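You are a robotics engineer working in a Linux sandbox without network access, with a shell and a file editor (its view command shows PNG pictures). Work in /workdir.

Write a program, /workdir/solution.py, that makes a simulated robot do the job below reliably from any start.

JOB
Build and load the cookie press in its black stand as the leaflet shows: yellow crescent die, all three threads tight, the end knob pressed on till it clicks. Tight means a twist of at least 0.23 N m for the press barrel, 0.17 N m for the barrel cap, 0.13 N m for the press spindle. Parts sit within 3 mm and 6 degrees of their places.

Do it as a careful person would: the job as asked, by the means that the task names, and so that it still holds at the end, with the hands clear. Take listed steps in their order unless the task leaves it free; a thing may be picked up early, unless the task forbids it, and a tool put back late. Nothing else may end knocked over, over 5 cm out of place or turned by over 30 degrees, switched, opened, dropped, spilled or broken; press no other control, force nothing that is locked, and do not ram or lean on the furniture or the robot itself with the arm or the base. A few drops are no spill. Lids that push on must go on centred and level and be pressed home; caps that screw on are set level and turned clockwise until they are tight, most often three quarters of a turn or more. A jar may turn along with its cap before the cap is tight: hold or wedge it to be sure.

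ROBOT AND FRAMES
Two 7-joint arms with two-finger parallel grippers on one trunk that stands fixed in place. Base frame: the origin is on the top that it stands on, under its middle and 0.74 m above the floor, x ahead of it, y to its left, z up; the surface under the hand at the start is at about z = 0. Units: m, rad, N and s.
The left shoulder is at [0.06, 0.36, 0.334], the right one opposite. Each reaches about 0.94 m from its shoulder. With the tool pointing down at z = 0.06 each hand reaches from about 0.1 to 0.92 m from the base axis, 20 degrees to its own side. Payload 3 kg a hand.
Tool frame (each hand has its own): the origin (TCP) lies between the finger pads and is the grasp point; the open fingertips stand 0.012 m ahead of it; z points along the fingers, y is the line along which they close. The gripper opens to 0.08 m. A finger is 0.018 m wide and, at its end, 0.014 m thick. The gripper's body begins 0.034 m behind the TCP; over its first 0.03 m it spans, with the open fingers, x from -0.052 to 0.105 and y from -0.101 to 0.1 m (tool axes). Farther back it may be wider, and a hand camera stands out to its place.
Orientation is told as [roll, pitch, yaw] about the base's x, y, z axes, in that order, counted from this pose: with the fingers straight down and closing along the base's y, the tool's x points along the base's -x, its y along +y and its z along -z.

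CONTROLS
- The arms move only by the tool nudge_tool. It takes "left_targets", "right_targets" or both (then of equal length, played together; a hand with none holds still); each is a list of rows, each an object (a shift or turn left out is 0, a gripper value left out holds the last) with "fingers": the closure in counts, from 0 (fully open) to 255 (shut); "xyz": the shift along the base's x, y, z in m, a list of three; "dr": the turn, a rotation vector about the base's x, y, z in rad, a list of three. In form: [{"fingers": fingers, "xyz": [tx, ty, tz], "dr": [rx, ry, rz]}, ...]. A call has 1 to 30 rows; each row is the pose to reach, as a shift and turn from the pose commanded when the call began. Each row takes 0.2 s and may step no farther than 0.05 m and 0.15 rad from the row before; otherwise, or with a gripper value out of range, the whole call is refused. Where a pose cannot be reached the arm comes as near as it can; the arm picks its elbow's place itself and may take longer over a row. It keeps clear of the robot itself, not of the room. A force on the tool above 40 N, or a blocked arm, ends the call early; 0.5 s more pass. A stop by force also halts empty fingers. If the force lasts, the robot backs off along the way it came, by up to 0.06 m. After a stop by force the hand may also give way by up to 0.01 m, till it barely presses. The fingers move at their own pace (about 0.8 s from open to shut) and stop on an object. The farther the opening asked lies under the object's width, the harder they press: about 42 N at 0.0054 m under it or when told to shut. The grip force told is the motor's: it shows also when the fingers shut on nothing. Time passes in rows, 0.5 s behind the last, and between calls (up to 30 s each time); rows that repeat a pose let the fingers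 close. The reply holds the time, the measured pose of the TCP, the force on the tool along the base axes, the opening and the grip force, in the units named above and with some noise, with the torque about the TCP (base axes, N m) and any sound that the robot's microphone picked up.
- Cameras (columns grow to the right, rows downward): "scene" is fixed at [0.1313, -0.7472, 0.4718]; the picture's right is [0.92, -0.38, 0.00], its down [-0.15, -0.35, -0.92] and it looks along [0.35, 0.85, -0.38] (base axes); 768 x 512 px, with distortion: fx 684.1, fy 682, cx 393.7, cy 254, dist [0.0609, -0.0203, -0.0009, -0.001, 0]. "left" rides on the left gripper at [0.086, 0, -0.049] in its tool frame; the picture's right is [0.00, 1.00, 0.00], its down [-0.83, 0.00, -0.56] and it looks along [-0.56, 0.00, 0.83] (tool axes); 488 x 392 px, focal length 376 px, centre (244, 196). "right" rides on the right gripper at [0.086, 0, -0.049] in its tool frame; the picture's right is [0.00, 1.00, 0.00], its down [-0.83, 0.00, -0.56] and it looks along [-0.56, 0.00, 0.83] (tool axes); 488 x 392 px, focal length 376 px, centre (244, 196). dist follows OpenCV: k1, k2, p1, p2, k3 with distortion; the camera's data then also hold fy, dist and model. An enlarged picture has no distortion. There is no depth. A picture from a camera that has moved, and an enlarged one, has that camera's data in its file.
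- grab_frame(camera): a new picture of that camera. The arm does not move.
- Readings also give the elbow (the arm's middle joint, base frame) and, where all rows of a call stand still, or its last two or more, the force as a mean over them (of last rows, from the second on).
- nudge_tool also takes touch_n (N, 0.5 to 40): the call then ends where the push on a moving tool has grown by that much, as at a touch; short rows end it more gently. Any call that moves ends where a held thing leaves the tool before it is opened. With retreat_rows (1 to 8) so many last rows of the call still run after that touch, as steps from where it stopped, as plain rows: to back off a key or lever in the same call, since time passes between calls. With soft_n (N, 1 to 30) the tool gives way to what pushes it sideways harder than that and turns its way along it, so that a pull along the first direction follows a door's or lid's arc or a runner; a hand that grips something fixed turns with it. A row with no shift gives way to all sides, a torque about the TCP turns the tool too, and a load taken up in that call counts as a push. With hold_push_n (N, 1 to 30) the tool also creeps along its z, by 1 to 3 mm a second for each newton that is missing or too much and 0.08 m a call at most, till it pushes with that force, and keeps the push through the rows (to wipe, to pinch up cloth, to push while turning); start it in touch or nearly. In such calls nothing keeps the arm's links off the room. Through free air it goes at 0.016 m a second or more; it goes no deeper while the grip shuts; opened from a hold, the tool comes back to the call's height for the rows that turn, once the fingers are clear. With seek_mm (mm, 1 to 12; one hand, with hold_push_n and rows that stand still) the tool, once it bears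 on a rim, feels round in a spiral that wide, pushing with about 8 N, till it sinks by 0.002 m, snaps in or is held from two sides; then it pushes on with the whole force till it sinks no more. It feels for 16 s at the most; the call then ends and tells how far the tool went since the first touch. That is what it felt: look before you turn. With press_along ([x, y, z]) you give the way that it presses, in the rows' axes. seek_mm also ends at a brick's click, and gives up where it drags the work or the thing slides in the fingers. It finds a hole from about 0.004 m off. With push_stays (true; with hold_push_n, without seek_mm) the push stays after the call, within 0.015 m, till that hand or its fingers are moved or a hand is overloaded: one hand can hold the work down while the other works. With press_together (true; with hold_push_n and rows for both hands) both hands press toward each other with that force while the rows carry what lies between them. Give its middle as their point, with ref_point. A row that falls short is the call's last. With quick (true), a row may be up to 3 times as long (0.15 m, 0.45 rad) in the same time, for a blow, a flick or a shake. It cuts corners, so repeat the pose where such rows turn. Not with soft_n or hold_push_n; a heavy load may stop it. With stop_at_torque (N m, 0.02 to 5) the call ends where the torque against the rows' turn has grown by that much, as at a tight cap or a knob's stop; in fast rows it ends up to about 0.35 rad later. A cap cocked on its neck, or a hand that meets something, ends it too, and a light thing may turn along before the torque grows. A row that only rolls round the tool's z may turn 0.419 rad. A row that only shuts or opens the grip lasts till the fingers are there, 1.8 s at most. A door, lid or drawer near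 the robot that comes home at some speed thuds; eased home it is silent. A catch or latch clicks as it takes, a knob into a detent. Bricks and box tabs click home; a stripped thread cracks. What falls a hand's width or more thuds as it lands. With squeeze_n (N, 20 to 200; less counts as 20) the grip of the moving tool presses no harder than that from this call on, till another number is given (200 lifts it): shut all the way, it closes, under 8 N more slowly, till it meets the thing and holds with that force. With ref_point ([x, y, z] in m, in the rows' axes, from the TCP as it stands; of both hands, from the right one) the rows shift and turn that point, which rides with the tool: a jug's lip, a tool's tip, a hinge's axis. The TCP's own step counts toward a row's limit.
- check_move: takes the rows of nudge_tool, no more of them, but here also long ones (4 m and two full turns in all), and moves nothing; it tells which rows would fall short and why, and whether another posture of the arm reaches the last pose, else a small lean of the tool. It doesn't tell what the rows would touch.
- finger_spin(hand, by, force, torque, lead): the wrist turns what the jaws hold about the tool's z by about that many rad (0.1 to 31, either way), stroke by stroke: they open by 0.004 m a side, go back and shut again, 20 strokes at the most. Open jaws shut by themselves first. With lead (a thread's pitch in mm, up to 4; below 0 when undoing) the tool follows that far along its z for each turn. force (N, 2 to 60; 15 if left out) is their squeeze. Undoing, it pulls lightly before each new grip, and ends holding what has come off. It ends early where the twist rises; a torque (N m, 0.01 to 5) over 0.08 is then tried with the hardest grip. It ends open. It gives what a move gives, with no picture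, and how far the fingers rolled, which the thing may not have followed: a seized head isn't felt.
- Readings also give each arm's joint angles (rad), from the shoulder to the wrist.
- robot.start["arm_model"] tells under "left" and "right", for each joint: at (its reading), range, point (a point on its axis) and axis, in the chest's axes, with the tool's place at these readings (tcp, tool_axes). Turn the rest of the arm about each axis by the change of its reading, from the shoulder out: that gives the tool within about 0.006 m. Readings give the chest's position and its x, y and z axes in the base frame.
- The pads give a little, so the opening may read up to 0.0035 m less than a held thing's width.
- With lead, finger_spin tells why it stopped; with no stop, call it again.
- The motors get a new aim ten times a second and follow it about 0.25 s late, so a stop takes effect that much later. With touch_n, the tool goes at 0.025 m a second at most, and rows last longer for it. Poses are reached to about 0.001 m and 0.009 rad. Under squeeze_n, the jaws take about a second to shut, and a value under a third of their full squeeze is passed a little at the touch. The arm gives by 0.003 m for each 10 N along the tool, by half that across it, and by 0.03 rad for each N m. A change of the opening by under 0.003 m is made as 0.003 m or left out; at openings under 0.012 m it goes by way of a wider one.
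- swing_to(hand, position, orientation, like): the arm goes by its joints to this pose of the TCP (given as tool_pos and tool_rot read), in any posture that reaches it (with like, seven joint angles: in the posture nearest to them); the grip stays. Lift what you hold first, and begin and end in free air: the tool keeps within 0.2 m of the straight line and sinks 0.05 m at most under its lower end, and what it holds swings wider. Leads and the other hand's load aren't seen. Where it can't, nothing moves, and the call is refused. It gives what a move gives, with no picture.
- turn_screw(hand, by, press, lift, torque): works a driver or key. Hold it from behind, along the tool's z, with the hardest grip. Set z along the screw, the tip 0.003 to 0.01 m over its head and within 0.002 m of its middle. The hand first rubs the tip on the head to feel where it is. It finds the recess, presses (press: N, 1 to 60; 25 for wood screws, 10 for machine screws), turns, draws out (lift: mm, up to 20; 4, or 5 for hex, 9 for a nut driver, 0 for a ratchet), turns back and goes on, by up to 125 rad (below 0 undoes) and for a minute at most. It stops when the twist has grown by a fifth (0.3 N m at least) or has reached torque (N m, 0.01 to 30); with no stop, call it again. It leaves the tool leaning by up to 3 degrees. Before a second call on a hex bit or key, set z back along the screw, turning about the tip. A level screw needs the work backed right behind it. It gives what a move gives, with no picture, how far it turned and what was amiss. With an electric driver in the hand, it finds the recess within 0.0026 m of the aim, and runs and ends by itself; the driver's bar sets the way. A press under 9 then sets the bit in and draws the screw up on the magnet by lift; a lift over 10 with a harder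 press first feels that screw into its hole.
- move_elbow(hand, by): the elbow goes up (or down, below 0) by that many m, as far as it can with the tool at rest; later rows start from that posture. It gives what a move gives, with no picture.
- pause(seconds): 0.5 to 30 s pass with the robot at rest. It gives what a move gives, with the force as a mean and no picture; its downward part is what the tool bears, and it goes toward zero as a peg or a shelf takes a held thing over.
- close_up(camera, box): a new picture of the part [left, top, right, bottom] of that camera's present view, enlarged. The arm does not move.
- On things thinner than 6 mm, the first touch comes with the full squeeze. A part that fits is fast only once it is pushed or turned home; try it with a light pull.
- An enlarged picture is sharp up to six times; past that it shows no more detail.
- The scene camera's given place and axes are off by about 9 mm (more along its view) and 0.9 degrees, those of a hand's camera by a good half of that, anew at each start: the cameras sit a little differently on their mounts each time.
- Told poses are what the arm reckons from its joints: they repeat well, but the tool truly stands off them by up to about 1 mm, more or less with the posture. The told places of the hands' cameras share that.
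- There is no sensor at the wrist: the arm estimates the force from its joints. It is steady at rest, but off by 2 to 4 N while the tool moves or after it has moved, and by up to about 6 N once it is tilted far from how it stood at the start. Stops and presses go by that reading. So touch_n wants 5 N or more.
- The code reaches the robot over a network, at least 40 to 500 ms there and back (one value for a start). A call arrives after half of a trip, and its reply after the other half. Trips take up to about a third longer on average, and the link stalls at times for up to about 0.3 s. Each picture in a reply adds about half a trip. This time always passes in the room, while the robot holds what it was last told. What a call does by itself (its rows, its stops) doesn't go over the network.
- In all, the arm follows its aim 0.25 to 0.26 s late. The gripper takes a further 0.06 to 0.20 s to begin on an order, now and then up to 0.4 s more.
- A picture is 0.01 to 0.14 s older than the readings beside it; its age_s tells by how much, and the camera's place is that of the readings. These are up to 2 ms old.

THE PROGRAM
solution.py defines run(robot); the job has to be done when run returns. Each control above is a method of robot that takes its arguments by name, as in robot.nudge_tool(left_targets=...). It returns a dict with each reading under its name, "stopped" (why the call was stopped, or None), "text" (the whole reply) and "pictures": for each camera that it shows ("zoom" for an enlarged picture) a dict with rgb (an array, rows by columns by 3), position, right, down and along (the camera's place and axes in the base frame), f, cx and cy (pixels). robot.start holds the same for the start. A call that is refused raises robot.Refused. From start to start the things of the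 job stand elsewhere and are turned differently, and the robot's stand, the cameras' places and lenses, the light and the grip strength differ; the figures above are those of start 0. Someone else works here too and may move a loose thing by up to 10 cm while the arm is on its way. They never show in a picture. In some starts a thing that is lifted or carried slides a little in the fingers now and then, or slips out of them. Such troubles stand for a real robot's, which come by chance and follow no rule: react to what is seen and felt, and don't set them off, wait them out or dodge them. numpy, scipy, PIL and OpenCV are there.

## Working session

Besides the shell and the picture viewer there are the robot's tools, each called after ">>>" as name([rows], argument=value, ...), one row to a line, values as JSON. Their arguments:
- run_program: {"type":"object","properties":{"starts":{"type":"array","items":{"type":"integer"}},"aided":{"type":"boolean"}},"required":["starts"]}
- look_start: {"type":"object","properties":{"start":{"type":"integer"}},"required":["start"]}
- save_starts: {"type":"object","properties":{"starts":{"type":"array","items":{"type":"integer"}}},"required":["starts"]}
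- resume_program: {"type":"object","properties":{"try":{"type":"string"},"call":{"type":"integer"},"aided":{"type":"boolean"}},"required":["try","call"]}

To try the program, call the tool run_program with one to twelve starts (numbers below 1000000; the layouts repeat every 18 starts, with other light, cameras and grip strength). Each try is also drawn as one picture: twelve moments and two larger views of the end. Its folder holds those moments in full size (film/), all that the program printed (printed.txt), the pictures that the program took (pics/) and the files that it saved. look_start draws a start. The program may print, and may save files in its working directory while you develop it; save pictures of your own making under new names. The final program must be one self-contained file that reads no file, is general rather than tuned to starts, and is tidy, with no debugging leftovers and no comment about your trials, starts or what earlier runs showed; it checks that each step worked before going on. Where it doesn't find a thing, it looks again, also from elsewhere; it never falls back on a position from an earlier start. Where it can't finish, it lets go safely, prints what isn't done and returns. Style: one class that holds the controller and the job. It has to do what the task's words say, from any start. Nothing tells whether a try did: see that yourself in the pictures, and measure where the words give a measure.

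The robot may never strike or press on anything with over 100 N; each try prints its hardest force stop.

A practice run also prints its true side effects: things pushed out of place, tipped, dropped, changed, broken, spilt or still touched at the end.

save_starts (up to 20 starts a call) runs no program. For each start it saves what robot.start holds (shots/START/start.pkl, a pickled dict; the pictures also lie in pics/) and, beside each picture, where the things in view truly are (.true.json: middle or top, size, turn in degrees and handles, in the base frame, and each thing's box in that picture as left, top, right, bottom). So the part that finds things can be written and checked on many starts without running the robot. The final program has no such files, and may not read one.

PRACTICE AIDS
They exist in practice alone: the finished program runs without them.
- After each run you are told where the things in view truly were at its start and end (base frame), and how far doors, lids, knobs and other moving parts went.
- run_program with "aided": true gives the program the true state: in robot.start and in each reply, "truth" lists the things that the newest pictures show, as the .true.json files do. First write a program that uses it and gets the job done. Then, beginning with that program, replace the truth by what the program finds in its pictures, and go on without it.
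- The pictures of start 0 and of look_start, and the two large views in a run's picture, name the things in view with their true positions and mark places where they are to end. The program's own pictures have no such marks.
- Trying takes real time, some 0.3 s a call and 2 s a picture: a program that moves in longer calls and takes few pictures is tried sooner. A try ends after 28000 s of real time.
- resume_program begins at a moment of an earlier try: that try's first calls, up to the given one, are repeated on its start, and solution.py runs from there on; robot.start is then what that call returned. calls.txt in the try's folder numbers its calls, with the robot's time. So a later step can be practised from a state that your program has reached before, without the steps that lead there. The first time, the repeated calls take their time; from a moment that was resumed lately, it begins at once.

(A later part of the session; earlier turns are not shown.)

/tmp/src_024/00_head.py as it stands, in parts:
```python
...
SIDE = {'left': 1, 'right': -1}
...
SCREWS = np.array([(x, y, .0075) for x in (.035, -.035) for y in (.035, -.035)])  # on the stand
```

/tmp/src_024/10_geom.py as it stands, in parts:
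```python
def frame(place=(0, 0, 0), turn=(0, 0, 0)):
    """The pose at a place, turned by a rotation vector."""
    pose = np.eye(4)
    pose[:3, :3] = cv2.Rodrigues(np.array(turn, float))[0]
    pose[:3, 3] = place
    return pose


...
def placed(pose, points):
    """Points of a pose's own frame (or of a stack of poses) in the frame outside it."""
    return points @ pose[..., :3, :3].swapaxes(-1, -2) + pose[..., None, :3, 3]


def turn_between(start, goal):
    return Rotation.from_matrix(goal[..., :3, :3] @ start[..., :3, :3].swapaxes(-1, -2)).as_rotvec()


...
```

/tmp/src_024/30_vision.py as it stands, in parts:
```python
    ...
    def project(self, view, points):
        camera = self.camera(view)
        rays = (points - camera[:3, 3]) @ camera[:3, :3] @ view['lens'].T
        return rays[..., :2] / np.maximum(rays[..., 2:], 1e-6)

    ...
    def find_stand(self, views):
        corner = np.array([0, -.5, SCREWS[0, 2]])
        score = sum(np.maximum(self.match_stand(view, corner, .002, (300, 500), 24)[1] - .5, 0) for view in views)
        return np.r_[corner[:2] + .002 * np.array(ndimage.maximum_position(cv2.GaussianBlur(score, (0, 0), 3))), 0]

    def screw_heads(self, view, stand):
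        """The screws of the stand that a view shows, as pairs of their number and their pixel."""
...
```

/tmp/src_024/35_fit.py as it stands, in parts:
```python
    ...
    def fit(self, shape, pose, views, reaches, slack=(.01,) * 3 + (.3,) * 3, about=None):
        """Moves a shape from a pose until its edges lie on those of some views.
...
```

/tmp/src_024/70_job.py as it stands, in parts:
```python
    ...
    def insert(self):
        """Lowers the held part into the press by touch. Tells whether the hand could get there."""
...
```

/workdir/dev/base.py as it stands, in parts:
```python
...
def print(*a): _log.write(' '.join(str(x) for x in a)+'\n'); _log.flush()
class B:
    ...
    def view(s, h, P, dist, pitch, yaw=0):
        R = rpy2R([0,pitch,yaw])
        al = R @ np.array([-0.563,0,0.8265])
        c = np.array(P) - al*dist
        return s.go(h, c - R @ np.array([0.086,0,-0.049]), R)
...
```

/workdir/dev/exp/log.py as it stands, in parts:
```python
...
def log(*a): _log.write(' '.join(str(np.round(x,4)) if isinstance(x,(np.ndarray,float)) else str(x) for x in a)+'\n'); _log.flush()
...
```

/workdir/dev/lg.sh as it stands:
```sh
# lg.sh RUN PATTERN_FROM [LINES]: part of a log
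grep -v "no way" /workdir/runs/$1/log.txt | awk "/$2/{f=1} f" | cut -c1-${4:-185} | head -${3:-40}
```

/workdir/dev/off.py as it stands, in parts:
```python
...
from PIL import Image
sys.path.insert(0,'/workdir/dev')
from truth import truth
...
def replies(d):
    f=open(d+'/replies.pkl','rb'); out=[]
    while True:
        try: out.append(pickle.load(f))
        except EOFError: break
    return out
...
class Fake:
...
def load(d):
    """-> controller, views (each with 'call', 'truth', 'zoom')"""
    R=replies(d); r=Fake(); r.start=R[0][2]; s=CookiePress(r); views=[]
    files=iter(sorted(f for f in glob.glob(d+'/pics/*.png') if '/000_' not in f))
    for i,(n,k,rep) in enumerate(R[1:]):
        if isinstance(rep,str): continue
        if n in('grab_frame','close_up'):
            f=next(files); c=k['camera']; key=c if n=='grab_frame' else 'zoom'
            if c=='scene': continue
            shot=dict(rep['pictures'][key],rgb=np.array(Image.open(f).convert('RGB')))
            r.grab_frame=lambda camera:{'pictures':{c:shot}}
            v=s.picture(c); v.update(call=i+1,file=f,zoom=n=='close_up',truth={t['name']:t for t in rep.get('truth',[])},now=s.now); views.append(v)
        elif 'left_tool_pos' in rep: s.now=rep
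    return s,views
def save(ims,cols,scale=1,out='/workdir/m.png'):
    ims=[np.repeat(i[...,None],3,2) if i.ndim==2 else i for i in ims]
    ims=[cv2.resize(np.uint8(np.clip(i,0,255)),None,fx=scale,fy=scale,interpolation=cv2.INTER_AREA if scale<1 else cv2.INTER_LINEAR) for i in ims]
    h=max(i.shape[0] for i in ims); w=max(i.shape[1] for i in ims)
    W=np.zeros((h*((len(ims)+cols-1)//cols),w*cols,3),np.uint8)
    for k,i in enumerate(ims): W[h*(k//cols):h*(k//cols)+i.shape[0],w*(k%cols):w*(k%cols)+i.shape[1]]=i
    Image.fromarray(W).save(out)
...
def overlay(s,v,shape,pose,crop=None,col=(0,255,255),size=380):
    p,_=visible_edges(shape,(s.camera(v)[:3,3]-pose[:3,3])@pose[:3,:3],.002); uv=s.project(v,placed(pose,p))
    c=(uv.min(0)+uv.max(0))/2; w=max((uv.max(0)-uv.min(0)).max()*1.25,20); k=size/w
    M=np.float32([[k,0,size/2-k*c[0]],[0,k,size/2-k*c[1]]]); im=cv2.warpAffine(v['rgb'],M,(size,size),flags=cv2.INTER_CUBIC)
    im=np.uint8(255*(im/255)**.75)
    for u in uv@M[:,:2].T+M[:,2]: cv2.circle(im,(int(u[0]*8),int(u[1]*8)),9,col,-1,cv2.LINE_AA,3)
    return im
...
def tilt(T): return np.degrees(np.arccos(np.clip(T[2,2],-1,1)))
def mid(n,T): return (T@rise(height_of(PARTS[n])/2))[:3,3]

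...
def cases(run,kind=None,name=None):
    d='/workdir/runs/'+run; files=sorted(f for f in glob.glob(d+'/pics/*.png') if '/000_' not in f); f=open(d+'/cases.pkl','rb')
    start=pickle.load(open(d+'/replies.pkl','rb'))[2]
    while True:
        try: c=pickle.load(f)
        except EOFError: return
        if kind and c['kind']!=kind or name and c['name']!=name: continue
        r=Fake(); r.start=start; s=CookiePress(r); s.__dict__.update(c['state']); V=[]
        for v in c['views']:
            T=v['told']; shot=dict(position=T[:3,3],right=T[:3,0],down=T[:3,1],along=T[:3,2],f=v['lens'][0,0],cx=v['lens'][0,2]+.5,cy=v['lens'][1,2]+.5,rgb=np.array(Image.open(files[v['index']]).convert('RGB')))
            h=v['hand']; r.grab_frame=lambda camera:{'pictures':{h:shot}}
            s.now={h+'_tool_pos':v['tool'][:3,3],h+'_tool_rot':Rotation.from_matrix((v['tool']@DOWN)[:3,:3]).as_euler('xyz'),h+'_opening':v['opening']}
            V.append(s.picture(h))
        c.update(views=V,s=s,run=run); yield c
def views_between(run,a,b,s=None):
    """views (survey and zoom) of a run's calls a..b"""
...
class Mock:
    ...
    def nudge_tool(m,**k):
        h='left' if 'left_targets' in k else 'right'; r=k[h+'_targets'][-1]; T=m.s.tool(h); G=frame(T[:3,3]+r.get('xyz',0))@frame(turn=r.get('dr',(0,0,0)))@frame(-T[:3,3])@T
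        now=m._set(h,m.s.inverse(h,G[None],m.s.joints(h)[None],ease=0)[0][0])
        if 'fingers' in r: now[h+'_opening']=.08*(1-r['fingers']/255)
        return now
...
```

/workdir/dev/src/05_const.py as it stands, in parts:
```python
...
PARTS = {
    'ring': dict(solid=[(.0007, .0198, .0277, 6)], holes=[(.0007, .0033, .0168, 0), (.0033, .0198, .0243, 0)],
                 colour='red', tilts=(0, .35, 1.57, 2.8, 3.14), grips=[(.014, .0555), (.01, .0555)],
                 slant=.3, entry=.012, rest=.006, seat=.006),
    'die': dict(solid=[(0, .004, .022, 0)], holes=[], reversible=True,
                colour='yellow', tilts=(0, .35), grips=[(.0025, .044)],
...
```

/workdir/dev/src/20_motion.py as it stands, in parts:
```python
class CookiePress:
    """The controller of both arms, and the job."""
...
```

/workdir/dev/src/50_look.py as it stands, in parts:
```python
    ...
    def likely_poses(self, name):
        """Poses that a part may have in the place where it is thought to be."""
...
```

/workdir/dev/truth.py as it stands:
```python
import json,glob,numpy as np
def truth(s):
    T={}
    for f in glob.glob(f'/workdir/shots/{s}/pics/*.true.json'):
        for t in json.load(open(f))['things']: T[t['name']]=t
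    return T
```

```bash
cd /workdir && du -sh runs/025_* && ls runs/025_start6; bash dev/lg.sh 025_start6 "calibrate" 45 230
```

```text
38M	runs/025_start12
39M	runs/025_start13
34M	runs/025_start14
69M	runs/025_start15
42M	runs/025_start16
48M	runs/025_start6
25M	runs/025_start8
26M	runs/025_start9
calls.txt
cases.pkl
film
film.png
log.txt
pics
printed.txt
replies.pkl
solution.py
  44   71 calibrate left [0.3299 -0.0202 0.0000 t0.0 y-0.1] 
  63  113 calibrate right [0.3296 -0.0206 0.0000 t0.0 y-0.3] 
  63  113 map_table 12 views; missing []; leaflets ['[0.4860 -0.0300 0.0000 t0.0 y-6.0]', '[0.5380 0.6700 0.0000 t0.0 y0.0]'] (12s)
  73  151 study ring mid [0.3645 0.0492 0.017 ] t0.0 y-94.3 true [0.365, 0.049, 0.017] t4 y146.0 share 0.60 (4s)
  75  160 approach left tool [0.3656 0.0471 0.0277 t20.0 y115.7] grip [-4.8 0.0 20.2 | 19.6 0.0 31.6] direct True 
  84  174 pick open 0.0555 force 28.2 grip [-4.8 0.0 20.4 | 19.4 -0.0 31.3] 
  88  178 check_grip [-4.0 0.2 20.4 | 17.6 -0.0 31.1] mid [ 0.3294 -0.0198  0.034 ] true [0.33, -0.02, 0.034] t3 y150.0 share 0.64 
  90  182 glide left goal [0.3308 -0.0227 0.0227 t17.9 y119.6] at [0.3313 -0.0228 0.0316 t18.3 y119.7] touch F[-0.8, -0.4, -1.5] 
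  91  199 press {'seek_mm': 4} at [0.3305 -0.0210 0.0285 t16.4 y119.9] the left tool went since the first touch: [-0.0004, 0.0014, -0.0001] 
  98  212 study ring mid [ 0.3298 -0.0199  0.0158] t1.1 y-29.8 true [0.33, -0.02, 0.016] t0 y150.0 share 0.60 (5s)
 109  241 study die mid [0.2745 0.1844 0.018 ] t0.0 y-34.4 true [0.275, 0.185, 0.018] t0 y-90.0 share 0.77 
 111  246 approach right tool [0.2755 0.1852 0.0254 t10.0 y40.6] grip [0.4 -0.0 9.5 | -9.9 -0.0 -104.8] direct True 
 124  264 pick open 0.0433 force 28.3 grip [0.7 0.0 9.3 | -9.9 -0.0 -105.1] 
 130  271 check_grip [0.5 -0.0 9.1 | -9.9 -0.0 -105.1] mid [ 0.3292 -0.0202  0.0404] true [0.33, -0.02, 0.04] t0 y-86.0 share 0.94 
 134  276 glide right goal [0.3305 -0.0196 0.0409 t9.9 y44.5] at [0.3309 -0.0201 0.0408 t10.0 y44.2]  F[-0.5, -1.2, -1.6] 
 145  296 study die mid [ 0.3293 -0.019   0.0108] t2.8 y-30.2 true [0.33, -0.019, 0.011] t0 y-88.0 share 0.80 
 157  318 study barrel unknown true [0.457, 0.329, 0.025] t93 y48.0 share 0.18 (5s)
 184  366 map_table 12 views; missing []; leaflets ['[0.4860 -0.0300 0.0000 t0.0 y-6.0]', '[0.5380 0.6700 0.0000 t0.0 y0.0]'] (9s)
 194  396 study barrel unknown true [0.457, 0.329, 0.025] t93 y48.0 share 0.19 (5s)
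 194  396 map_table 12 views; missing []; leaflets ['[0.4860 -0.0300 0.0000 t0.0 y-6.0]', '[0.5380 0.6700 0.0000 t0.0 y0.0]'] (9s)
 204  433 study barrel unknown true [0.457, 0.329, 0.025] t93 y48.0 share 0.26 (5s)
 204  433 map_table 12 views; missing []; leaflets ['[0.4860 -0.0300 0.0000 t0.0 y-6.0]', '[0.5380 0.6700 0.0000 t0.0 y0.0]'] (9s)
 215  476 study barrel unknown true [0.457, 0.329, 0.025] t93 y48.0 share 0.24 (5s)
 219  488 study barrel mid [ 0.3296 -0.0203  0.0612] t179.2 y0.0 true [0.457, 0.329, 0.025] t93 y48.0 share 0.31 (3s)
 225  509 approach left tool [0.3310 -0.0282 0.0398 t60.7 y100.7] grip [63.2 0.0 -27.0 | -49.6 -0.0 -84.4] direct False 
   !!! Trying again: the fingers missed the barrel
 245  548 study barrel mid [ 0.3301 -0.0202  0.0612] t178.8 y0.0 true [0.457, 0.329, 0.025] t93 y48.0 share 0.30 (3s)
 247  561 approach right tool [0.3334 -0.0182 0.0922 t30.6 y39.8] grip [-11.0 0.0 -12.1 | 28.6 -0.0 -136.7] direct False 
          last look: shift [ 0.7  0.4 -0.1] share 0.31
          last look: shift [ 0.3 -0.2 -0. ] share 0.33
   !!! Trying again: the fingers missed the barrel
 262  584 study barrel mid [ 0.3309 -0.0199  0.0605] t177.8 y0.0 true [0.457, 0.329, 0.025] t93 y48.0 share 0.28 (3s)
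 263  591 approach right tool [0.3354 -0.0190 0.0914 t31.9 y19.5] grip [-11.0 -0.0 -12.1 | 28.6 0.0 -158.5] direct False 
          last look: shift [ 0.2 -0.1 -0.1] share 0.34
          last look: shift [ 0.6 -0.1 -0.1] share 0.37
   !!! Trying again: the fingers missed the barrel
 277  613 study barrel mid [ 0.3316 -0.0199  0.0607] t2.9 y0.0 true [0.457, 0.329, 0.025] t93 y48.0 share 0.27 (3s)
 282  629 call [0.3296 -0.0210 0.0937 t0.3 y-59.8] fingers rolled: 0.0 / strokes: 0 / stopped: the jaws are shut, and hold nothing 
 288  640 study barrel mid [ 0.3321 -0.0202  0.0612] t176.9 y0.0 true [0.457, 0.329, 0.025] t93 y48.0 share 0.29 (3s)
 290  651 approach right tool [0.3256 -0.0231 0.0509 t67.3 y22.4] grip [56.4 -0.0 -13.5 | -53.8 0.0 -124.8] direct False 
          last look: shift [0.4 0.3 0.1] share 0.40
          last look: shift [-0.4  0.1  0.1] share 0.44
   !!! Trying again: the fingers missed the barrel
 311  689 study barrel mid [ 0.332  -0.0198  0.0607] t176.6 y-0.1 true [0.457, 0.329, 0.025] t93 y48.0 share 0.31 (4s)
 313  699 approach right tool [0.3373 -0.0206 0.0916 t33.4 y-9.2] grip [-11.0 -0.0 -12.1 | 28.6 -0.0 169.5] direct False 
```

View /workdir/runs/025_start6/film.png

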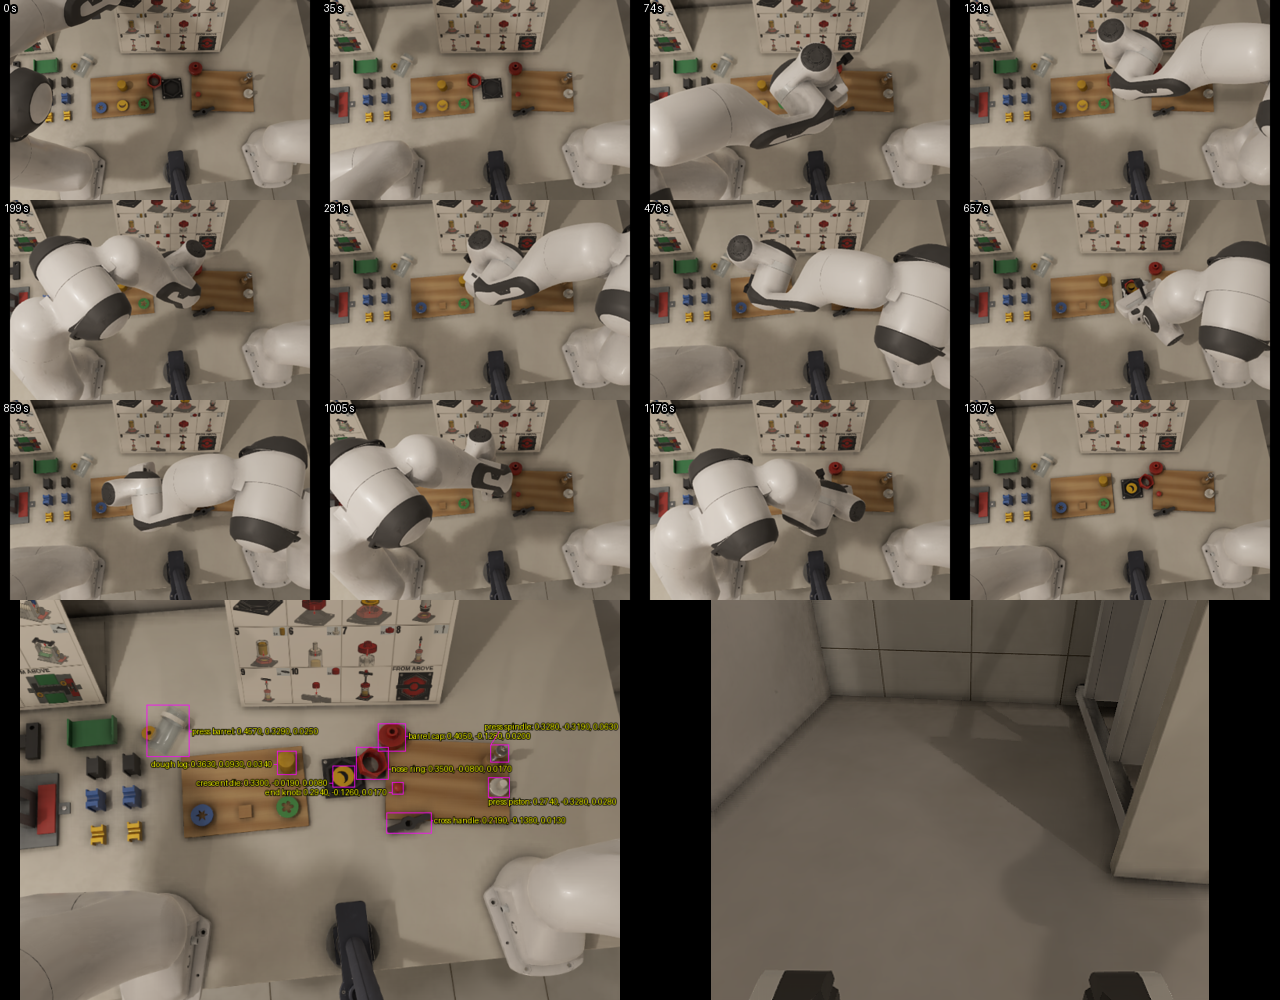

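```bash
cd /workdir && cat > dev/stops.py <<'E'
import sys; sys.path.insert(0,'/workdir/dev')
from off import *
for run in sys.argv[1:]:
    R=replies('/workdir/runs/'+run)
    for i,(n,k,r) in enumerate(R):
        if isinstance(r,dict) and r.get('stopped') and any(w in r['stopped'] for w in('limit','blocked','left the tool')):
            h=k.get('hand') or ('left' if 'left_targets' in k else 'right')
            print(run,i,n,h,r[h+'_tool_pos'],r[h+'_tool_rot'],{a:b for a,b in k.items() if a in('touch_n',)},r['stopped'][:130])
E
python3 dev/stops.py 025_start6 025_start12 025_start15 025_start16; grep -v "no way\|last look" runs/025_start6/log.txt | awk '$1>=400 || $1=="!!!"' | grep -v "!!!" | cut -c1-200 | sed -n 1,200p | grep -n "glide" -B1 | head -30
```

```text
025_start6 507 nudge_tool right [0.3163, 0.008, 0.0401] [0.244, -0.056, -1.569] {} stopped in row 1 (right hand): the force on the tool passed its limit at 49 N (the readings are from after the stop); the commande
025_start6 525 nudge_tool left [0.2943, -0.0451, 0.038] [-0.288, 0.537, -3.016] {} stopped in row 1 (left hand): the force on the tool passed its limit at 190 N (the readings are from after the stop); the commande
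025_start12 80 swing_to right [0.2833, 0.0381, 0.0646] [-0.001, -0.169, -2.128] {} stopped (right hand): the held thing left the tool; the commanded pose is now the measured one
025_start12 200 nudge_tool right [0.3103, -0.1716, 0.1266] [-0.944, 1.454, -1.466] {} stopped in row 2 (right hand): the force on the tool passed its limit at 48 N (the readings are from after the stop); the commande
025_start12 271 nudge_tool right [0.2727, 0.3555, 0.0516] [0.005, -0.176, 2.524] {} stopped in row 3 (right hand): the held thing left the tool; the commanded pose is now the measured one
025_start15 278 nudge_tool right [0.3104, 0.2853, 0.0518] [0.007, 0.002, -2.822] {} stopped in row 3 (right hand): the held thing left the tool; the commanded pose is now the measured one
025_start16 150 nudge_tool left [0.3392, 0.4589, 0.0738] [0.524, -0.046, -0.27] {} stopped in row 6 (left hand): the held thing left the tool; the commanded pose is now the measured one
4- 425  952 approach right tool [0.3280 0.0049 0.0330 t27.6 y84.4] grip [-68.6 0.0 32.0 | 53.8 -0.0 84.8] direct False 
5: 431  959 glide right goal [0.3287 0.0049 0.0332 t27.5 y83.8] at [0.3283 0.0059 0.0350 t27.4 y83.8] touch F[-1.8, 0.7, -0.7] 
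--
7- 446 1000 approach left tool [0.3321 0.0028 0.0333 t15.3 y89.5] grip [-73.0 -0.0 7.0 | 57.3 -0.0 90.0] direct False 
8: 454 1009 glide left goal [0.3315 0.0041 0.0332 t15.3 y89.6] at [0.3319 0.0040 0.0345 t15.7 y89.5] touch F[-1.2, -1.0, -1.6] 
--
16- 518 1169 approach left tool [0.3006 -0.0326 0.0315 t35.5 y6.7] grip [63.2 -0.0 43.5 | -49.6 0.0 -97.7] direct False 
17: 524 1176 glide left goal [0.3007 -0.0329 0.0315 t35.3 y7.5] at [0.3003 -0.0343 0.0331 t35.3 y7.5] touch F[0.3, -1.6, -0.5] 
```

```bash
cd /workdir && for r in 8 9 13 14 16; do echo "== $r"; grep -v "no way\|last look\|calibrate" runs/025_start$r/log.txt | cut -c1-190 | awk '{k=$3" "$4; if(c[k]++<4) print}' | head -24; done
```

```text
== 8
  63   96 map_table 12 views; missing []; leaflets ['[0.4440 0.1020 0.0000 t0.0 y-6.0]', '[0.4880 0.7220 0.0000 t0.0 y0.0]'] (12s)
  69  121 study ring mid [0.3342 0.1976 0.0156] t11.8 y-135.6 true [0.335, 0.198, 0.016] t12 y44.0 share 0.67 (4s)
  71  128 approach right tool [0.3364 0.1976 0.0264 t11.8 y133.1] grip [0.0 0.0 21.0 | 0.0 -0.0 90.0] direct True 
  80  138 pick open 0.0554 force 28.4 grip [0.1 0.0 20.6 | 0.1 -0.0 90.2] 
  84  142 check_grip [-0.2 0.0 20.8 | -0.6 0.0 90.2] mid [0.2798 0.0304 0.0341] true [0.281, 0.031, 0.035] t0 y90.0 share 0.71 
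  86  145 glide right goal [0.2792 0.0302 0.0228 t0.6 y-179.5] at [0.2791 0.0302 0.0313 t0.6 y-179.3] touch F[0.1, 0.5, 0.7] 
  87  150 press {'seek_mm': 4} at [0.2788 0.0290 0.0263 t0.3 y-178.8] the right tool went since the first touch: [-0.0004, -0.001, -0.0048] / stopped in row 10 (right hand): it sank and bear
  94  162 study ring mid [0.2792 0.0294 0.0151] t0.3 y30.9 true [0.28, 0.03, 0.016] t0 y91.0 share 0.63 (5s)
 101  179 study die mid [0.1971 0.2843 0.0175] t0.0 y-103.0 true [0.198, 0.284, 0.018] t0 y-92.0 share 0.73 
 101  179 approach none 
   !!! Trying again: the die cannot be reached
 107  191 study die mid [0.1971 0.2844 0.0178] t0.0 y-103.1 true [0.198, 0.284, 0.018] t0 y-92.0 share 0.77 
 107  191 approach none 
   !!! Trying again: the die cannot be reached
 114  204 study die mid [0.1969 0.2845 0.0175] t0.0 y-103.1 true [0.198, 0.284, 0.018] t0 y-92.0 share 0.77 
 114  204 approach none 
   !!! Trying again: the die cannot be reached
 120  216 study die mid [0.1968 0.2843 0.0174] t0.0 y103.0 true [0.198, 0.284, 0.018] t0 y-92.0 share 0.79 
 120  216 approach none 
   !!! Trying again: the die cannot be reached
   !!! Not done: die, barrel, dough, piston, cap, spindle, handle, knob (the die could not be fitted)
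== 9
  62   96 map_table 12 views; missing []; leaflets ['[0.4280 0.0360 0.0000 t0.0 y4.0]', '[0.4880 0.7720 0.0000 t0.0 y0.0]'] (12s)
  68  121 study ring unknown true [0.318, 0.217, 0.018] t0 y77.0 share 0.44 (5s)
  94  154 map_table 12 views; missing []; leaflets ['[0.4280 0.0360 0.0000 t0.0 y4.0]', '[0.4880 0.7720 0.0000 t0.0 y0.0]'] (11s)
 103  187 study ring unknown true [0.318, 0.217, 0.018] t0 y77.0 share 0.41 (4s)
 103  187 map_table 12 views; missing ['cap']; leaflets ['[0.4280 0.0360 0.0000 t0.0 y4.0]', '[0.4880 0.7720 0.0000 t0.0 y0.0]'] (11s)
 117  226 study ring unknown true [0.318, 0.217, 0.018] t0 y77.0 share 0.24 (5s)
 117  226 map_table 12 views; missing ['ring']; leaflets ['[0.4280 0.0360 0.0000 t0.0 y4.0]', '[0.4880 0.7720 0.0000 t0.0 y0.0]'] (10s)
 121  246 study ring unknown true [0.318, 0.217, 0.018] t0 y77.0 share 0.32 (5s)
   !!! Not done: ring, die, barrel, dough, piston, cap, spindle, handle, knob (the ring was not found)
== 13
  63  104 map_table 12 views; missing []; leaflets ['[0.4920 0.1440 0.0000 t0.0 y9.0]', '[0.5360 0.8200 0.0000 t0.0 y0.0]'] (11s)
  69  130 study ring mid [0.3879 0.2681 0.0154] t10.5 y144.9 true [0.387, 0.268, 0.015] t11 y-154.0 share 0.61 (4s)
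  71  138 approach right tool [0.3899 0.2682 0.0263 t10.5 y175.2] grip [0.0 0.0 21.0 | 0.0 -0.0 -150.0] direct True 
  81  149 pick open 0.0554 force 27.5 grip [-0.3 0.0 21.4 | 0.1 0.0 -150.2] 
  86  155 check_grip [-0.4 0.0 21.0 | -0.5 0.0 -150.2] mid [0.3307 0.1308 0.034 ] true [0.33, 0.131, 0.034] t0 y-90.0 share 0.73 
  89  159 glide right goal [0.3300 0.1297 0.0230 t0.5 y-120.2] at [0.3306 0.1297 0.0320 t0.4 y-120.0] touch F[-1.5, 0.2, -0.4] 
  90  176 press {'seek_mm': 4} at [0.3302 0.1290 0.0273 t0.7 y-119.6] the right tool went since the first touch: [-0.0003, -0.0008, 0.0002] 
  97  188 study ring mid [0.3308 0.1296 0.0157] t0.9 y-29.4 true [0.33, 0.13, 0.016] t0 y-89.0 share 0.62 (4s)
 103  204 study die mid [0.2345 0.3422 0.0181] t0.0 y171.5 true [0.233, 0.342, 0.018] t0 y-84.0 share 0.80 
 105  210 approach right tool [0.2360 0.3403 0.0252 t20.0 y-53.5] grip [0.9 0.0 9.3 | -19.6 0.0 -46.8] direct True 
 116  223 pick open 0.0432 force 27.2 grip [0.8 0.0 9.2 | -19.9 0.0 -46.8] 
 121  230 check_grip [0.8 -0.0 9.1 | -20.0 0.0 -46.8] mid [0.3308 0.1304 0.0404] true [0.331, 0.132, 0.04] t1 y15.0 share 0.89 
 125  234 glide right goal [0.3320 0.1319 0.0419 t20.4 y45.0] at [0.3319 0.1319 0.0411 t20.4 y45.0]  F[-1.2, 0.2, 3.2] 
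 132  244 study die mid [0.3311 0.1298 0.0106] t1.3 y-0.0 true [0.33, 0.13, 0.011] t0 y16.0 share 0.84 
 142  266 study barrel unknown true [0.281, 0.495, 0.025] t93 y97.0 share 0.18 (5s)
 169  306 map_table 12 views; missing []; leaflets ['[0.4920 0.1440 0.0000 t0.0 y9.0]', '[0.5360 0.8200 0.0000 t0.0 y0.0]'] (9s)
 177  328 study barrel mid [0.2805 0.4952 0.0257] t92.3 y-82.4 true [0.281, 0.495, 0.025] t93 y97.0 share 0.42 (4s)
 178  336 approach none (5s)
   !!! Trying again: the barrel cannot be reached
 187  356 study barrel mid [0.2807 0.4954 0.0257] t92.1 y-82.9 true [0.281, 0.495, 0.025] t93 y97.0 share 0.42 (4s)
 187  356 approach none 
 193  382 shove done 
 223  425 map_table 12 views; missing []; leaflets ['[0.4920 0.1440 0.0000 t0.0 y9.0]', '[0.5360 0.8200 0.0000 t0.0 y0.0]'] (9s)
 233  457 study barrel mid [0.2727 0.5036 0.0248] t92.6 y-81.9 true [0.272, 0.504, 0.025] t93 y97.0 share 0.37 (4s)
== 14
  63  102 map_table 12 views; missing []; leaflets ['[0.4620 0.1480 0.0000 t0.0 y0.0]', '[0.4900 0.8220 0.0000 t0.0 y0.0]'] (12s)
  69  127 study ring mid [0.321  0.2071 0.0175] t0.0 y153.9 true [0.322, 0.207, 0.018] t0 y-86.0 share 0.66 (5s)
  71  135 approach right tool [0.3210 0.2071 0.0286 t0.0 y-176.1] grip [-0.0 0.0 21.0 | 0.0 0.0 -150.0] direct True 
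  80  145 pick open 0.0554 force 29.6 grip [0.5 0.0 20.7 | 0.1 0.0 -150.4] 
  84  149 check_grip [0.3 -0.1 20.8 | -0.5 0.0 -150.4] mid [0.2792 0.13   0.0338] true [0.28, 0.13, 0.034] t0 y-90.0 share 0.70 
  86  153 glide right goal [0.2790 0.1302 0.0228 t0.5 y179.6] at [0.2790 0.1305 0.0265 t0.7 y179.7] touch F[0.3, 0.8, -0.1] 
  93  164 study ring mid [0.2789 0.1303 0.0158] t1.0 y90.2 true [0.28, 0.131, 0.016] t0 y-90.0 share 0.66 (5s)
  99  180 study die mid [0.2138 0.326  0.018 ] t0.0 y85.7 true [0.214, 0.326, 0.018] t0 y-89.0 share 0.79 
  99  180 approach none 
   !!! Trying again: the die cannot be reached
 105  192 study die mid [0.2138 0.326  0.018 ] t0.0 y103.1 true [0.214, 0.326, 0.018] t0 y-89.0 share 0.87 
 110  205 approach right tool [0.2146 0.3245 0.0279 t10.0 y118.1] grip [-0.4 0.0 12.0 | 9.9 0.0 -164.8] direct True 
   !!! Trying again: the right hand did not get to its place: it fell short
 123  229 study die mid [0.2136 0.3257 0.0181] t0.0 y-171.9 true [0.214, 0.326, 0.018] t0 y-89.0 share 0.82 
 123  229 approach none 
   !!! Trying again: the die cannot be reached
 129  241 study die mid [0.2137 0.326  0.0178] t0.0 y-171.9 true [0.214, 0.326, 0.018] t0 y-89.0 share 0.83 
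 129  241 approach none 
   !!! Trying again: the die cannot be reached
 135  254 approach none 
 145  277 approach right tool [0.2144 0.3244 0.0277 t10.0 y118.1] grip [-0.4 0.0 12.0 | 9.9 0.0 -164.8] direct True 
 160  308 approach right tool [0.2148 0.3246 0.0276 t10.0 y118.1] grip [-0.4 0.0 12.0 | 9.9 -0.0 -164.8] direct True 
   !!! Not done: die, barrel, dough, piston, cap, spindle, handle, knob (the die could not be fitted)
== 16
  65  110 map_table 12 views; missing []; leaflets ['[0.5060 0.1340 0.0000 t0.0 y-7.0]', '[0.5360 0.7700 0.0000 t0.0 y0.0]'] (12s)
  71  136 study ring mid [0.3785 0.1874 0.0173] t13.7 y92.8 true [0.379, 0.186, 0.017] t14 y-147.0 share 0.60 (4s)
  73  145 approach right tool [0.3811 0.1877 0.0281 t13.7 y-177.4] grip [0.0 0.0 21.0 | -0.0 0.0 -90.0] direct True 
  84  158 pick open 0.0555 force 28.9 grip [0.7 0.0 21.4 | 0.0 0.0 -89.9] 
  88  162 check_grip [0.8 -0.2 21.2 | -1.1 -0.0 -89.9] mid [0.3296 0.0798 0.0342] true [0.33, 0.079, 0.034] t1 y-150.0 share 0.65 
  90  166 glide right goal [0.3301 0.0807 0.0232 t1.1 y-179.8] at [0.3299 0.0807 0.0275 t1.0 y-179.8] touch F[0.2, 0.3, 0.2] 
  97  178 study ring mid [0.3299 0.0808 0.0166] t1.1 y150.4 true [0.33, 0.08, 0.016] t0 y-150.0 share 0.66 (5s)
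 103  197 study die mid [0.2363 0.2783 0.0179] t0.0 y-0.0 true [0.237, 0.277, 0.018] t0 y-85.0 share 0.72 
 105  201 approach right tool [0.2372 0.2792 0.0253 t10.0 y45.0] grip [0.4 -0.0 9.5 | -9.9 0.0 -134.6] direct True 
 116  215 pick open 0.0433 force 25.4 grip [0.0 0.0 9.5 | -9.8 0.0 -134.1] 
 121  221 check_grip [-0.1 -0.1 9.3 | -10.7 0.0 -134.0] mid [0.3297 0.0801 0.041 ] true [0.331, 0.08, 0.041] t0 y-85.0 share 0.90 
 123  224 glide right goal [0.3309 0.0817 0.0410 t10.8 y45.5] at [0.3310 0.0817 0.0410 t10.9 y45.7]  F[1.0, 0.1, -0.4] 
 130  237 study die mid [0.3307 0.0816 0.0107] t2.5 y0.0 true [0.331, 0.08, 0.011] t0 y-85.0 share 0.76 
 139  258 study barrel mid [0.3541 0.4619 0.0257] t92.6 y-104.6 true [0.354, 0.462, 0.025] t93 y72.0 share 0.37 (5s)
 142  274 approach left tool [0.3400 0.4606 0.0334 t30.1 y165.4] grip [-60.0 0.0 9.5 | 57.3 0.0 90.0] direct False 
 147  279 glide left goal [0.3396 0.4606 0.0331 t30.1 y164.6] at [0.3389 0.4591 0.0352 t30.4 y164.6] touch F[-0.4, 1.5, 1.8] 
 150  284 glide left goal [0.3390 0.4592 0.0955 t30.2 y164.6] at [0.3392 0.4589 0.0738 t30.1 y164.5] ft hand): the held thing left the tool; the commanded pose is now the  F[-1.3, 1.5, 0.7] 
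   !!! Trying again: the barrel did not come up with the hand
 181  329 map_table 12 views; missing []; leaflets ['[0.5060 0.1340 0.0000 t0.0 y-7.0]', '[0.5360 0.7700 0.0000 t0.0 y0.0]'] (9s)
 195  369 study barrel mid [0.3473 0.4694 0.0262] t92.2 y-94.4 true [0.348, 0.469, 0.025] t93 y77.0 share 0.35 (5s)
 197  380 approach left tool [0.3456 0.4661 0.0322 t32.3 y170.5] grip [-46.3 0.0 15.2 | 56.4 0.0 84.3] direct False 
 203  386 glide left goal [0.3454 0.4663 0.0319 t32.3 y170.6] at [0.3450 0.4635 0.0375 t32.4 y170.7] touch F[-1.3, 1.4, 2.0] 
   !!! Trying again: the fingers did not get round the barrel
 219  420 study barrel mid [0.3474 0.4695 0.0264] t92.3 y-94.3 true [0.348, 0.469, 0.025] t93 y77.0 share 0.33 (5s)
```

```bash
cd /workdir && python3 - <<'E'
import sys; sys.path.insert(0,'/workdir/dev')
from off import *
ims=[]
for run,name,n in (('025_start6','barrel',2),('025_start9','ring',1),('025_start13','barrel',1)):
    for c in list(cases(run,'study',name))[:n]:
        s=c['s']; print(run,c['call'],mid(name,s.where[name]),tilt(s.where[name]),c['truth']['centre'])
        ims+=[v['rgb'] for v in c['views']]
save(ims,3,.85)
E
```

```text
025_start6 157 [0.4507 0.1302 0.0266] 94.15873505469193 [0.457, 0.329, 0.025]
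025_start6 194 [0.4512 0.1362 0.026 ] 94.64769597999212 [0.457, 0.329, 0.025]
025_start9 68 [0.3169 0.216  0.0177] 2.608559497260321 [0.318, 0.217, 0.018]
025_start13 142 [0.2964 0.4626 0.0343] 92.92675993101045 [0.281, 0.495, 0.025]
```

View /workdir/m.png

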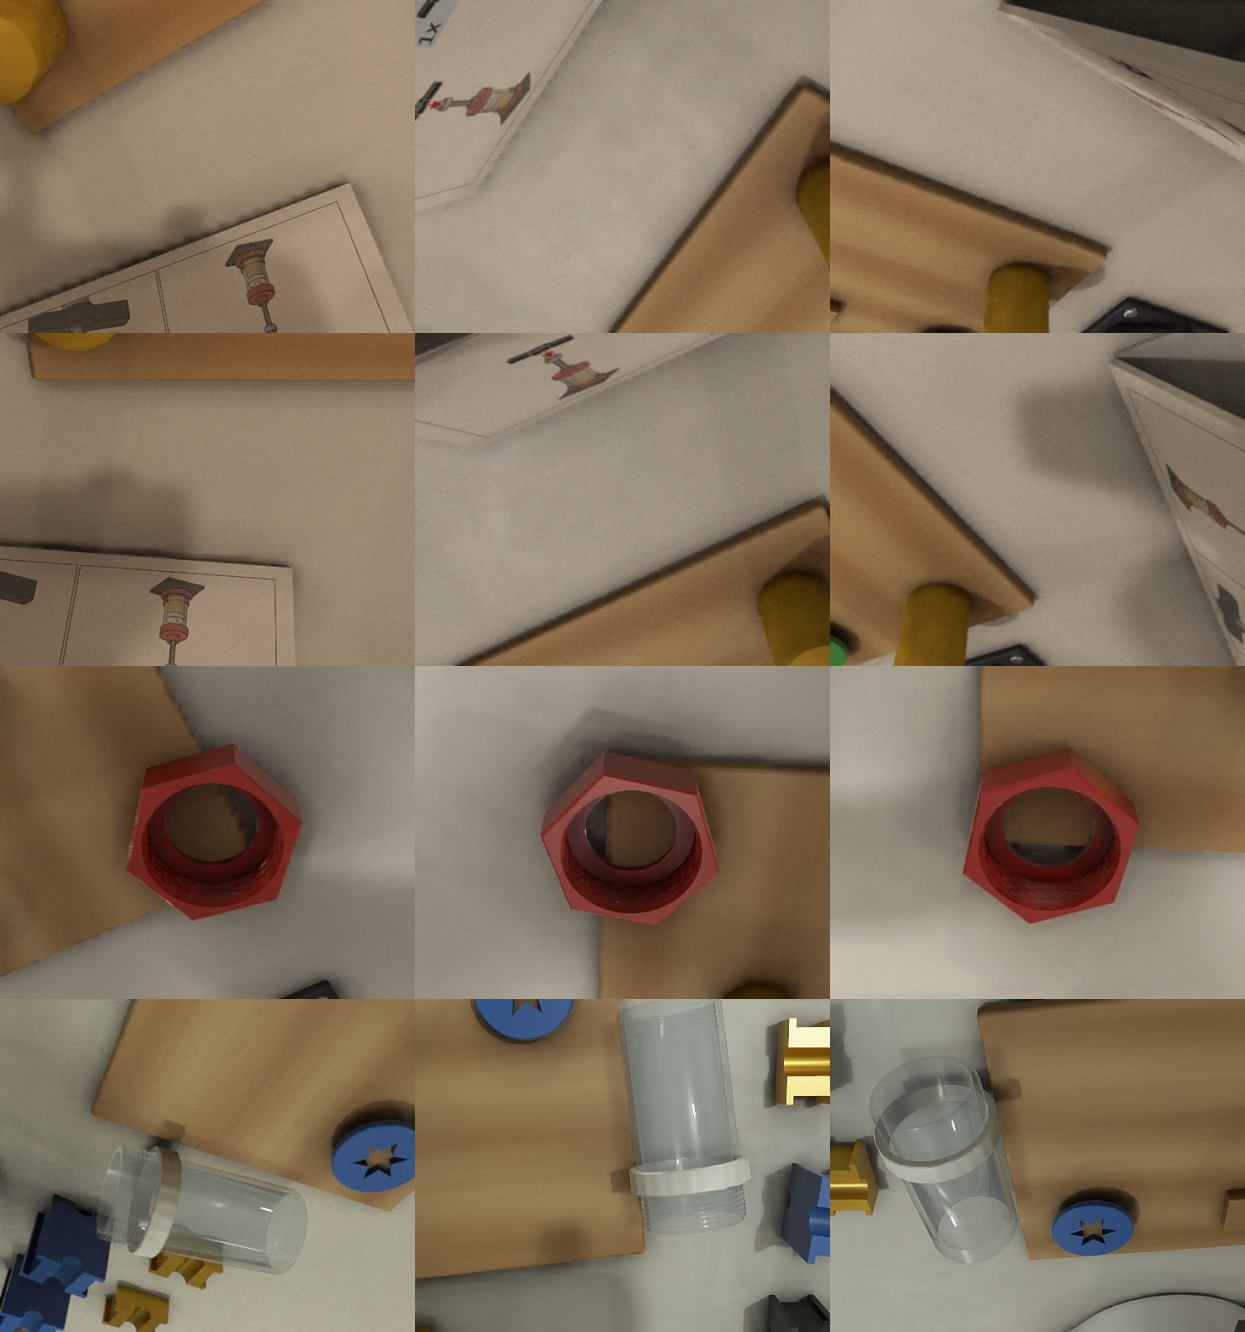

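```bash
cd /workdir && grep calibrate runs/025_start*/log.txt | cut -c1-120; python3 - <<'E'
import sys; sys.path.insert(0,'/workdir/dev')
from off import *
ims=[]
for c in list(cases('025_start9','study','ring'))[:1]:
    s=c['s']; V=c['views']; sh=PARTS['ring']
    for h in SIDE: print(h,s.mount[h][:3,3]*1e3,np.degrees(turn_between(np.eye(4),s.mount[h])))
    fits=[s.fit(sh,p,V,(.006,.004,.003,.002,.0012,.0008)) for p in s.likely_poses('ring')]
    p,f=max(fits,key=lambda f:f[1].mean()); print(mid('ring',p),tilt(p),f.mean(),c['truth'])
    for v in V:
        q,g=s.fit(sh,p,[v],(.002,.0012,.0008)); print(v['hand'],mid('ring',q),tilt(q),g.mean())
        ims.append(overlay(s,v,sh,p))
save(ims,3)
E
```

```text
runs/025_start12/log.txt:  43   58 calibrate left [0.2798 0.0300 0.0000 t0.0 y0.0] 
runs/025_start12/log.txt:  62   96 calibrate right [0.2796 0.0303 0.0000 t0.0 y-0.2] 
runs/025_start13/log.txt:  43   63 calibrate left [0.3296 0.1303 0.0000 t0.0 y0.0] 
runs/025_start13/log.txt:  63  104 calibrate right [0.3309 0.1301 0.0000 t0.0 y-0.0] 
runs/025_start14/log.txt:  43   62 calibrate left [0.2786 0.1305 0.0000 t0.0 y0.0] 
runs/025_start14/log.txt:  63  102 calibrate right [0.2792 0.1296 0.0000 t0.0 y-0.0] 
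runs/025_start15/log.txt:  43   57 calibrate left [0.2797 0.0803 0.0000 t0.0 y0.1] 
runs/025_start15/log.txt:  62   93 calibrate right [0.2799 0.0800 0.0000 t0.0 y-0.1] 
runs/025_start16/log.txt:  44   66 calibrate left [0.3295 0.0800 0.0000 t0.0 y-0.0] 
runs/025_start16/log.txt:  65  110 calibrate right [0.3298 0.0809 0.0000 t0.0 y0.2] 
runs/025_start6/log.txt:  44   71 calibrate left [0.3299 -0.0202 0.0000 t0.0 y-0.1] 
runs/025_start6/log.txt:  63  113 calibrate right [0.3296 -0.0206 0.0000 t0.0 y-0.3] 
runs/025_start8/log.txt:  43   58 calibrate left [0.2801 0.0302 0.0000 t0.0 y0.3] 
runs/025_start8/log.txt:  63   96 calibrate right [0.2792 0.0302 0.0000 t0.0 y0.1] 
runs/025_start9/log.txt:  45   58 calibrate left [0.2795 0.0800 0.0000 t0.0 y0.3] 
runs/025_start9/log.txt:  62   96 calibrate right [0.2784 0.0811 0.0000 t0.0 y-0.4] 
left [0.9342 2.2307 6.9251] [-0.0967 -0.2933  0.1546]
right [ -0.3686   2.1437 -19.6001] [ 0.6678 -0.457   0.2293]
[0.3165 0.2183 0.0193] 2.0898118914066868 0.4378983681074007 {'name': 'nose ring', 'centre': [0.318, 0.217, 0.018], 'size': [0.056, 0.065, 0.02], 'yaw': 77.0, 'tilt': 0, 'foot_top_z': [0.008, 0.028]}
right [0.3176 0.2167 0.0194] 0.4290475740785419 0.7290666693822289
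right [0.3158 0.2177 0.0194] 0.44098486184776187 0.7549336974143799
right [0.3171 0.2186 0.0189] 0.2951810487008628 0.7385150211157575
```

```bash
cd /workdir && cat > /tmp/c.py <<'E'
import sys; sys.path.insert(0,'/workdir/dev')
from off import *
for n in sys.argv[1:]:
    run='025_start'+n; R=replies('runs/'+run); r=Fake(); r.start=R[0][2]; s=CookiePress(r)
    end=[int(l.split()[0]) for l in open('runs/'+run+'/log.txt') if 'calibrate right' in l][0]
    V=views_between(run,0,end); S=[v for v in V if not v['zoom']]; st=s.find_stand(S)
    for hand in SIDE:
        views=[v for v in V if v['hand']==hand]; s.mount[hand]=np.eye(4)
        sight=[(view,*head) for view in views for head in s.screw_heads(view,st)]
        for pw in (.02,.002):
            def misses(values):
                s.mount[hand]=frame(values[:3],values[3:6])
                screws=placed(frame((*values[6:8],0),(0,0,values[8])),SCREWS)
                off=[(s.project(view,screws[number])-pixel)/view['lens'][0,0]*np.linalg.norm(view['told'][:3,3]-st) for view,number,pixel in sight]
                return np.r_[np.ravel(off),pw*values[:3],pw/4*values[3:6]]*1000
            fit=least_squares(misses,np.r_[np.zeros(6),st[:2],0],loss='soft_l1',f_scale=.2,x_scale=.001)
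            m=misses(fit.x)[:-6].reshape(-1,2); print(n,hand,pw,len(sight),(fit.x[:3]*1e3).round(1),np.degrees(fit.x[3:6]).round(2),fit.x[6:8],'rms %.2f'%np.sqrt((m**2).sum(1).mean()))
E
python3 /tmp/c.py 9 6 8 12 13 14 15 16
```

```text
9 left 0.02 29 [0.9 2.2 6.9] [-0.1  -0.29  0.15] [0.2795 0.08  ] rms 0.16
9 left 0.002 29 [0.9 2.2 6.9] [-0.1  -0.29  0.15] [0.2795 0.08  ] rms 0.16
9 right 0.02 20 [ -0.4   2.1 -19.6] [ 0.67 -0.46  0.23] [0.2784 0.0811] rms 0.37
9 right 0.002 20 [ -0.3   2.2 -19.6] [ 0.67 -0.46  0.23] [0.2784 0.0811] rms 0.37
6 left 0.02 28 [ 0.4  0.1 -5.8] [-0.19 -0.03 -0.33] [ 0.3299 -0.0202] rms 0.26
6 left 0.002 28 [ 0.4  0.1 -5.8] [-0.19 -0.03 -0.33] [ 0.3299 -0.0202] rms 0.26
6 right 0.02 22 [-0.8 -6.7  8.9] [ 0.56 -0.15 -0.08] [ 0.3296 -0.0206] rms 0.30
6 right 0.002 22 [-0.8 -6.7  8.9] [ 0.56 -0.15 -0.08] [ 0.3296 -0.0206] rms 0.30
8 left 0.02 28 [ 2.9 -1.2  1.1] [ 0.37 -0.1  -0.39] [0.2801 0.0302] rms 0.44
8 left 0.002 28 [ 2.9 -1.2  1.1] [ 0.37 -0.1  -0.39] [0.2801 0.0302] rms 0.44
8 right 0.02 35 [-6.5  4.5 -0.2] [-0.16  0.63  0.19] [0.2792 0.0302] rms 0.36
8 right 0.002 35 [-6.5  4.5 -0.2] [-0.16  0.63  0.19] [0.2792 0.0302] rms 0.36
12 left 0.02 38 [ 2.5  3.9 -9.4] [-0.05  0.23  0.24] [0.2798 0.03  ] rms 0.24
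12 left 0.002 38 [ 2.5  3.9 -9.4] [-0.05  0.23  0.24] [0.2798 0.03  ] rms 0.24
12 right 0.02 36 [-4.5  2.3 -1.9] [ 0.31 -0.33  0.41] [0.2796 0.0303] rms 0.32
12 right 0.002 36 [-4.5  2.3 -1.9] [ 0.31 -0.33  0.41] [0.2796 0.0303] rms 0.32
13 left 0.02 43 [6.9 7.  1.6] [ 0.41 -0.06  0.64] [0.3296 0.1303] rms 0.28
13 left 0.002 43 [6.9 7.  1.6] [ 0.41 -0.06  0.64] [0.3296 0.1303] rms 0.28
13 right 0.02 34 [-2.8 -3.7 -3.9] [ 0.12  0.12 -0.26] [0.3309 0.1301] rms 0.37
13 right 0.002 34 [-2.8 -3.7 -3.9] [ 0.12  0.12 -0.26] [0.3309 0.1301] rms 0.37
14 left 0.02 31 [ 0.5 -0.7  3.2] [0.37 0.48 0.42] [0.2786 0.1305] rms 0.43
14 left 0.002 31 [ 0.5 -0.7  3.2] [0.37 0.48 0.42] [0.2786 0.1305] rms 0.43
14 right 0.02 36 [2.3 0.7 4.1] [-0.11  0.51  0.15] [0.2792 0.1296] rms 0.32
14 right 0.002 36 [2.3 0.7 4.1] [-0.11  0.51  0.15] [0.2792 0.1296] rms 0.32
15 left 0.02 38 [-2.5  1.8 -4.3] [-0.18  0.04  0.46] [0.2797 0.0803] rms 0.18
15 left 0.002 38 [-2.5  1.8 -4.3] [-0.18  0.04  0.46] [0.2797 0.0803] rms 0.18
15 right 0.02 32 [ 2.6  4.  -1.4] [ 0.13  0.36 -0.25] [0.2799 0.08  ] rms 0.16
15 right 0.002 32 [ 2.6  4.  -1.4] [ 0.13  0.36 -0.24] [0.2799 0.08  ] rms 0.16
16 left 0.02 33 [ 1.  -0.7  8.3] [-0.16  0.2  -0.18] [0.3295 0.08  ] rms 0.26
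16 left 0.002 33 [ 1.  -0.7  8.3] [-0.16  0.2  -0.18] [0.3295 0.08  ] rms 0.26
16 right 0.02 40 [-9.3  5.2 -9.1] [-0.6   0.16 -0.27] [0.3298 0.0809] rms 0.45
16 right 0.002 40 [-9.3  5.2 -9.2] [-0.6   0.16 -0.27] [0.3298 0.081 ] rms 0.45
```

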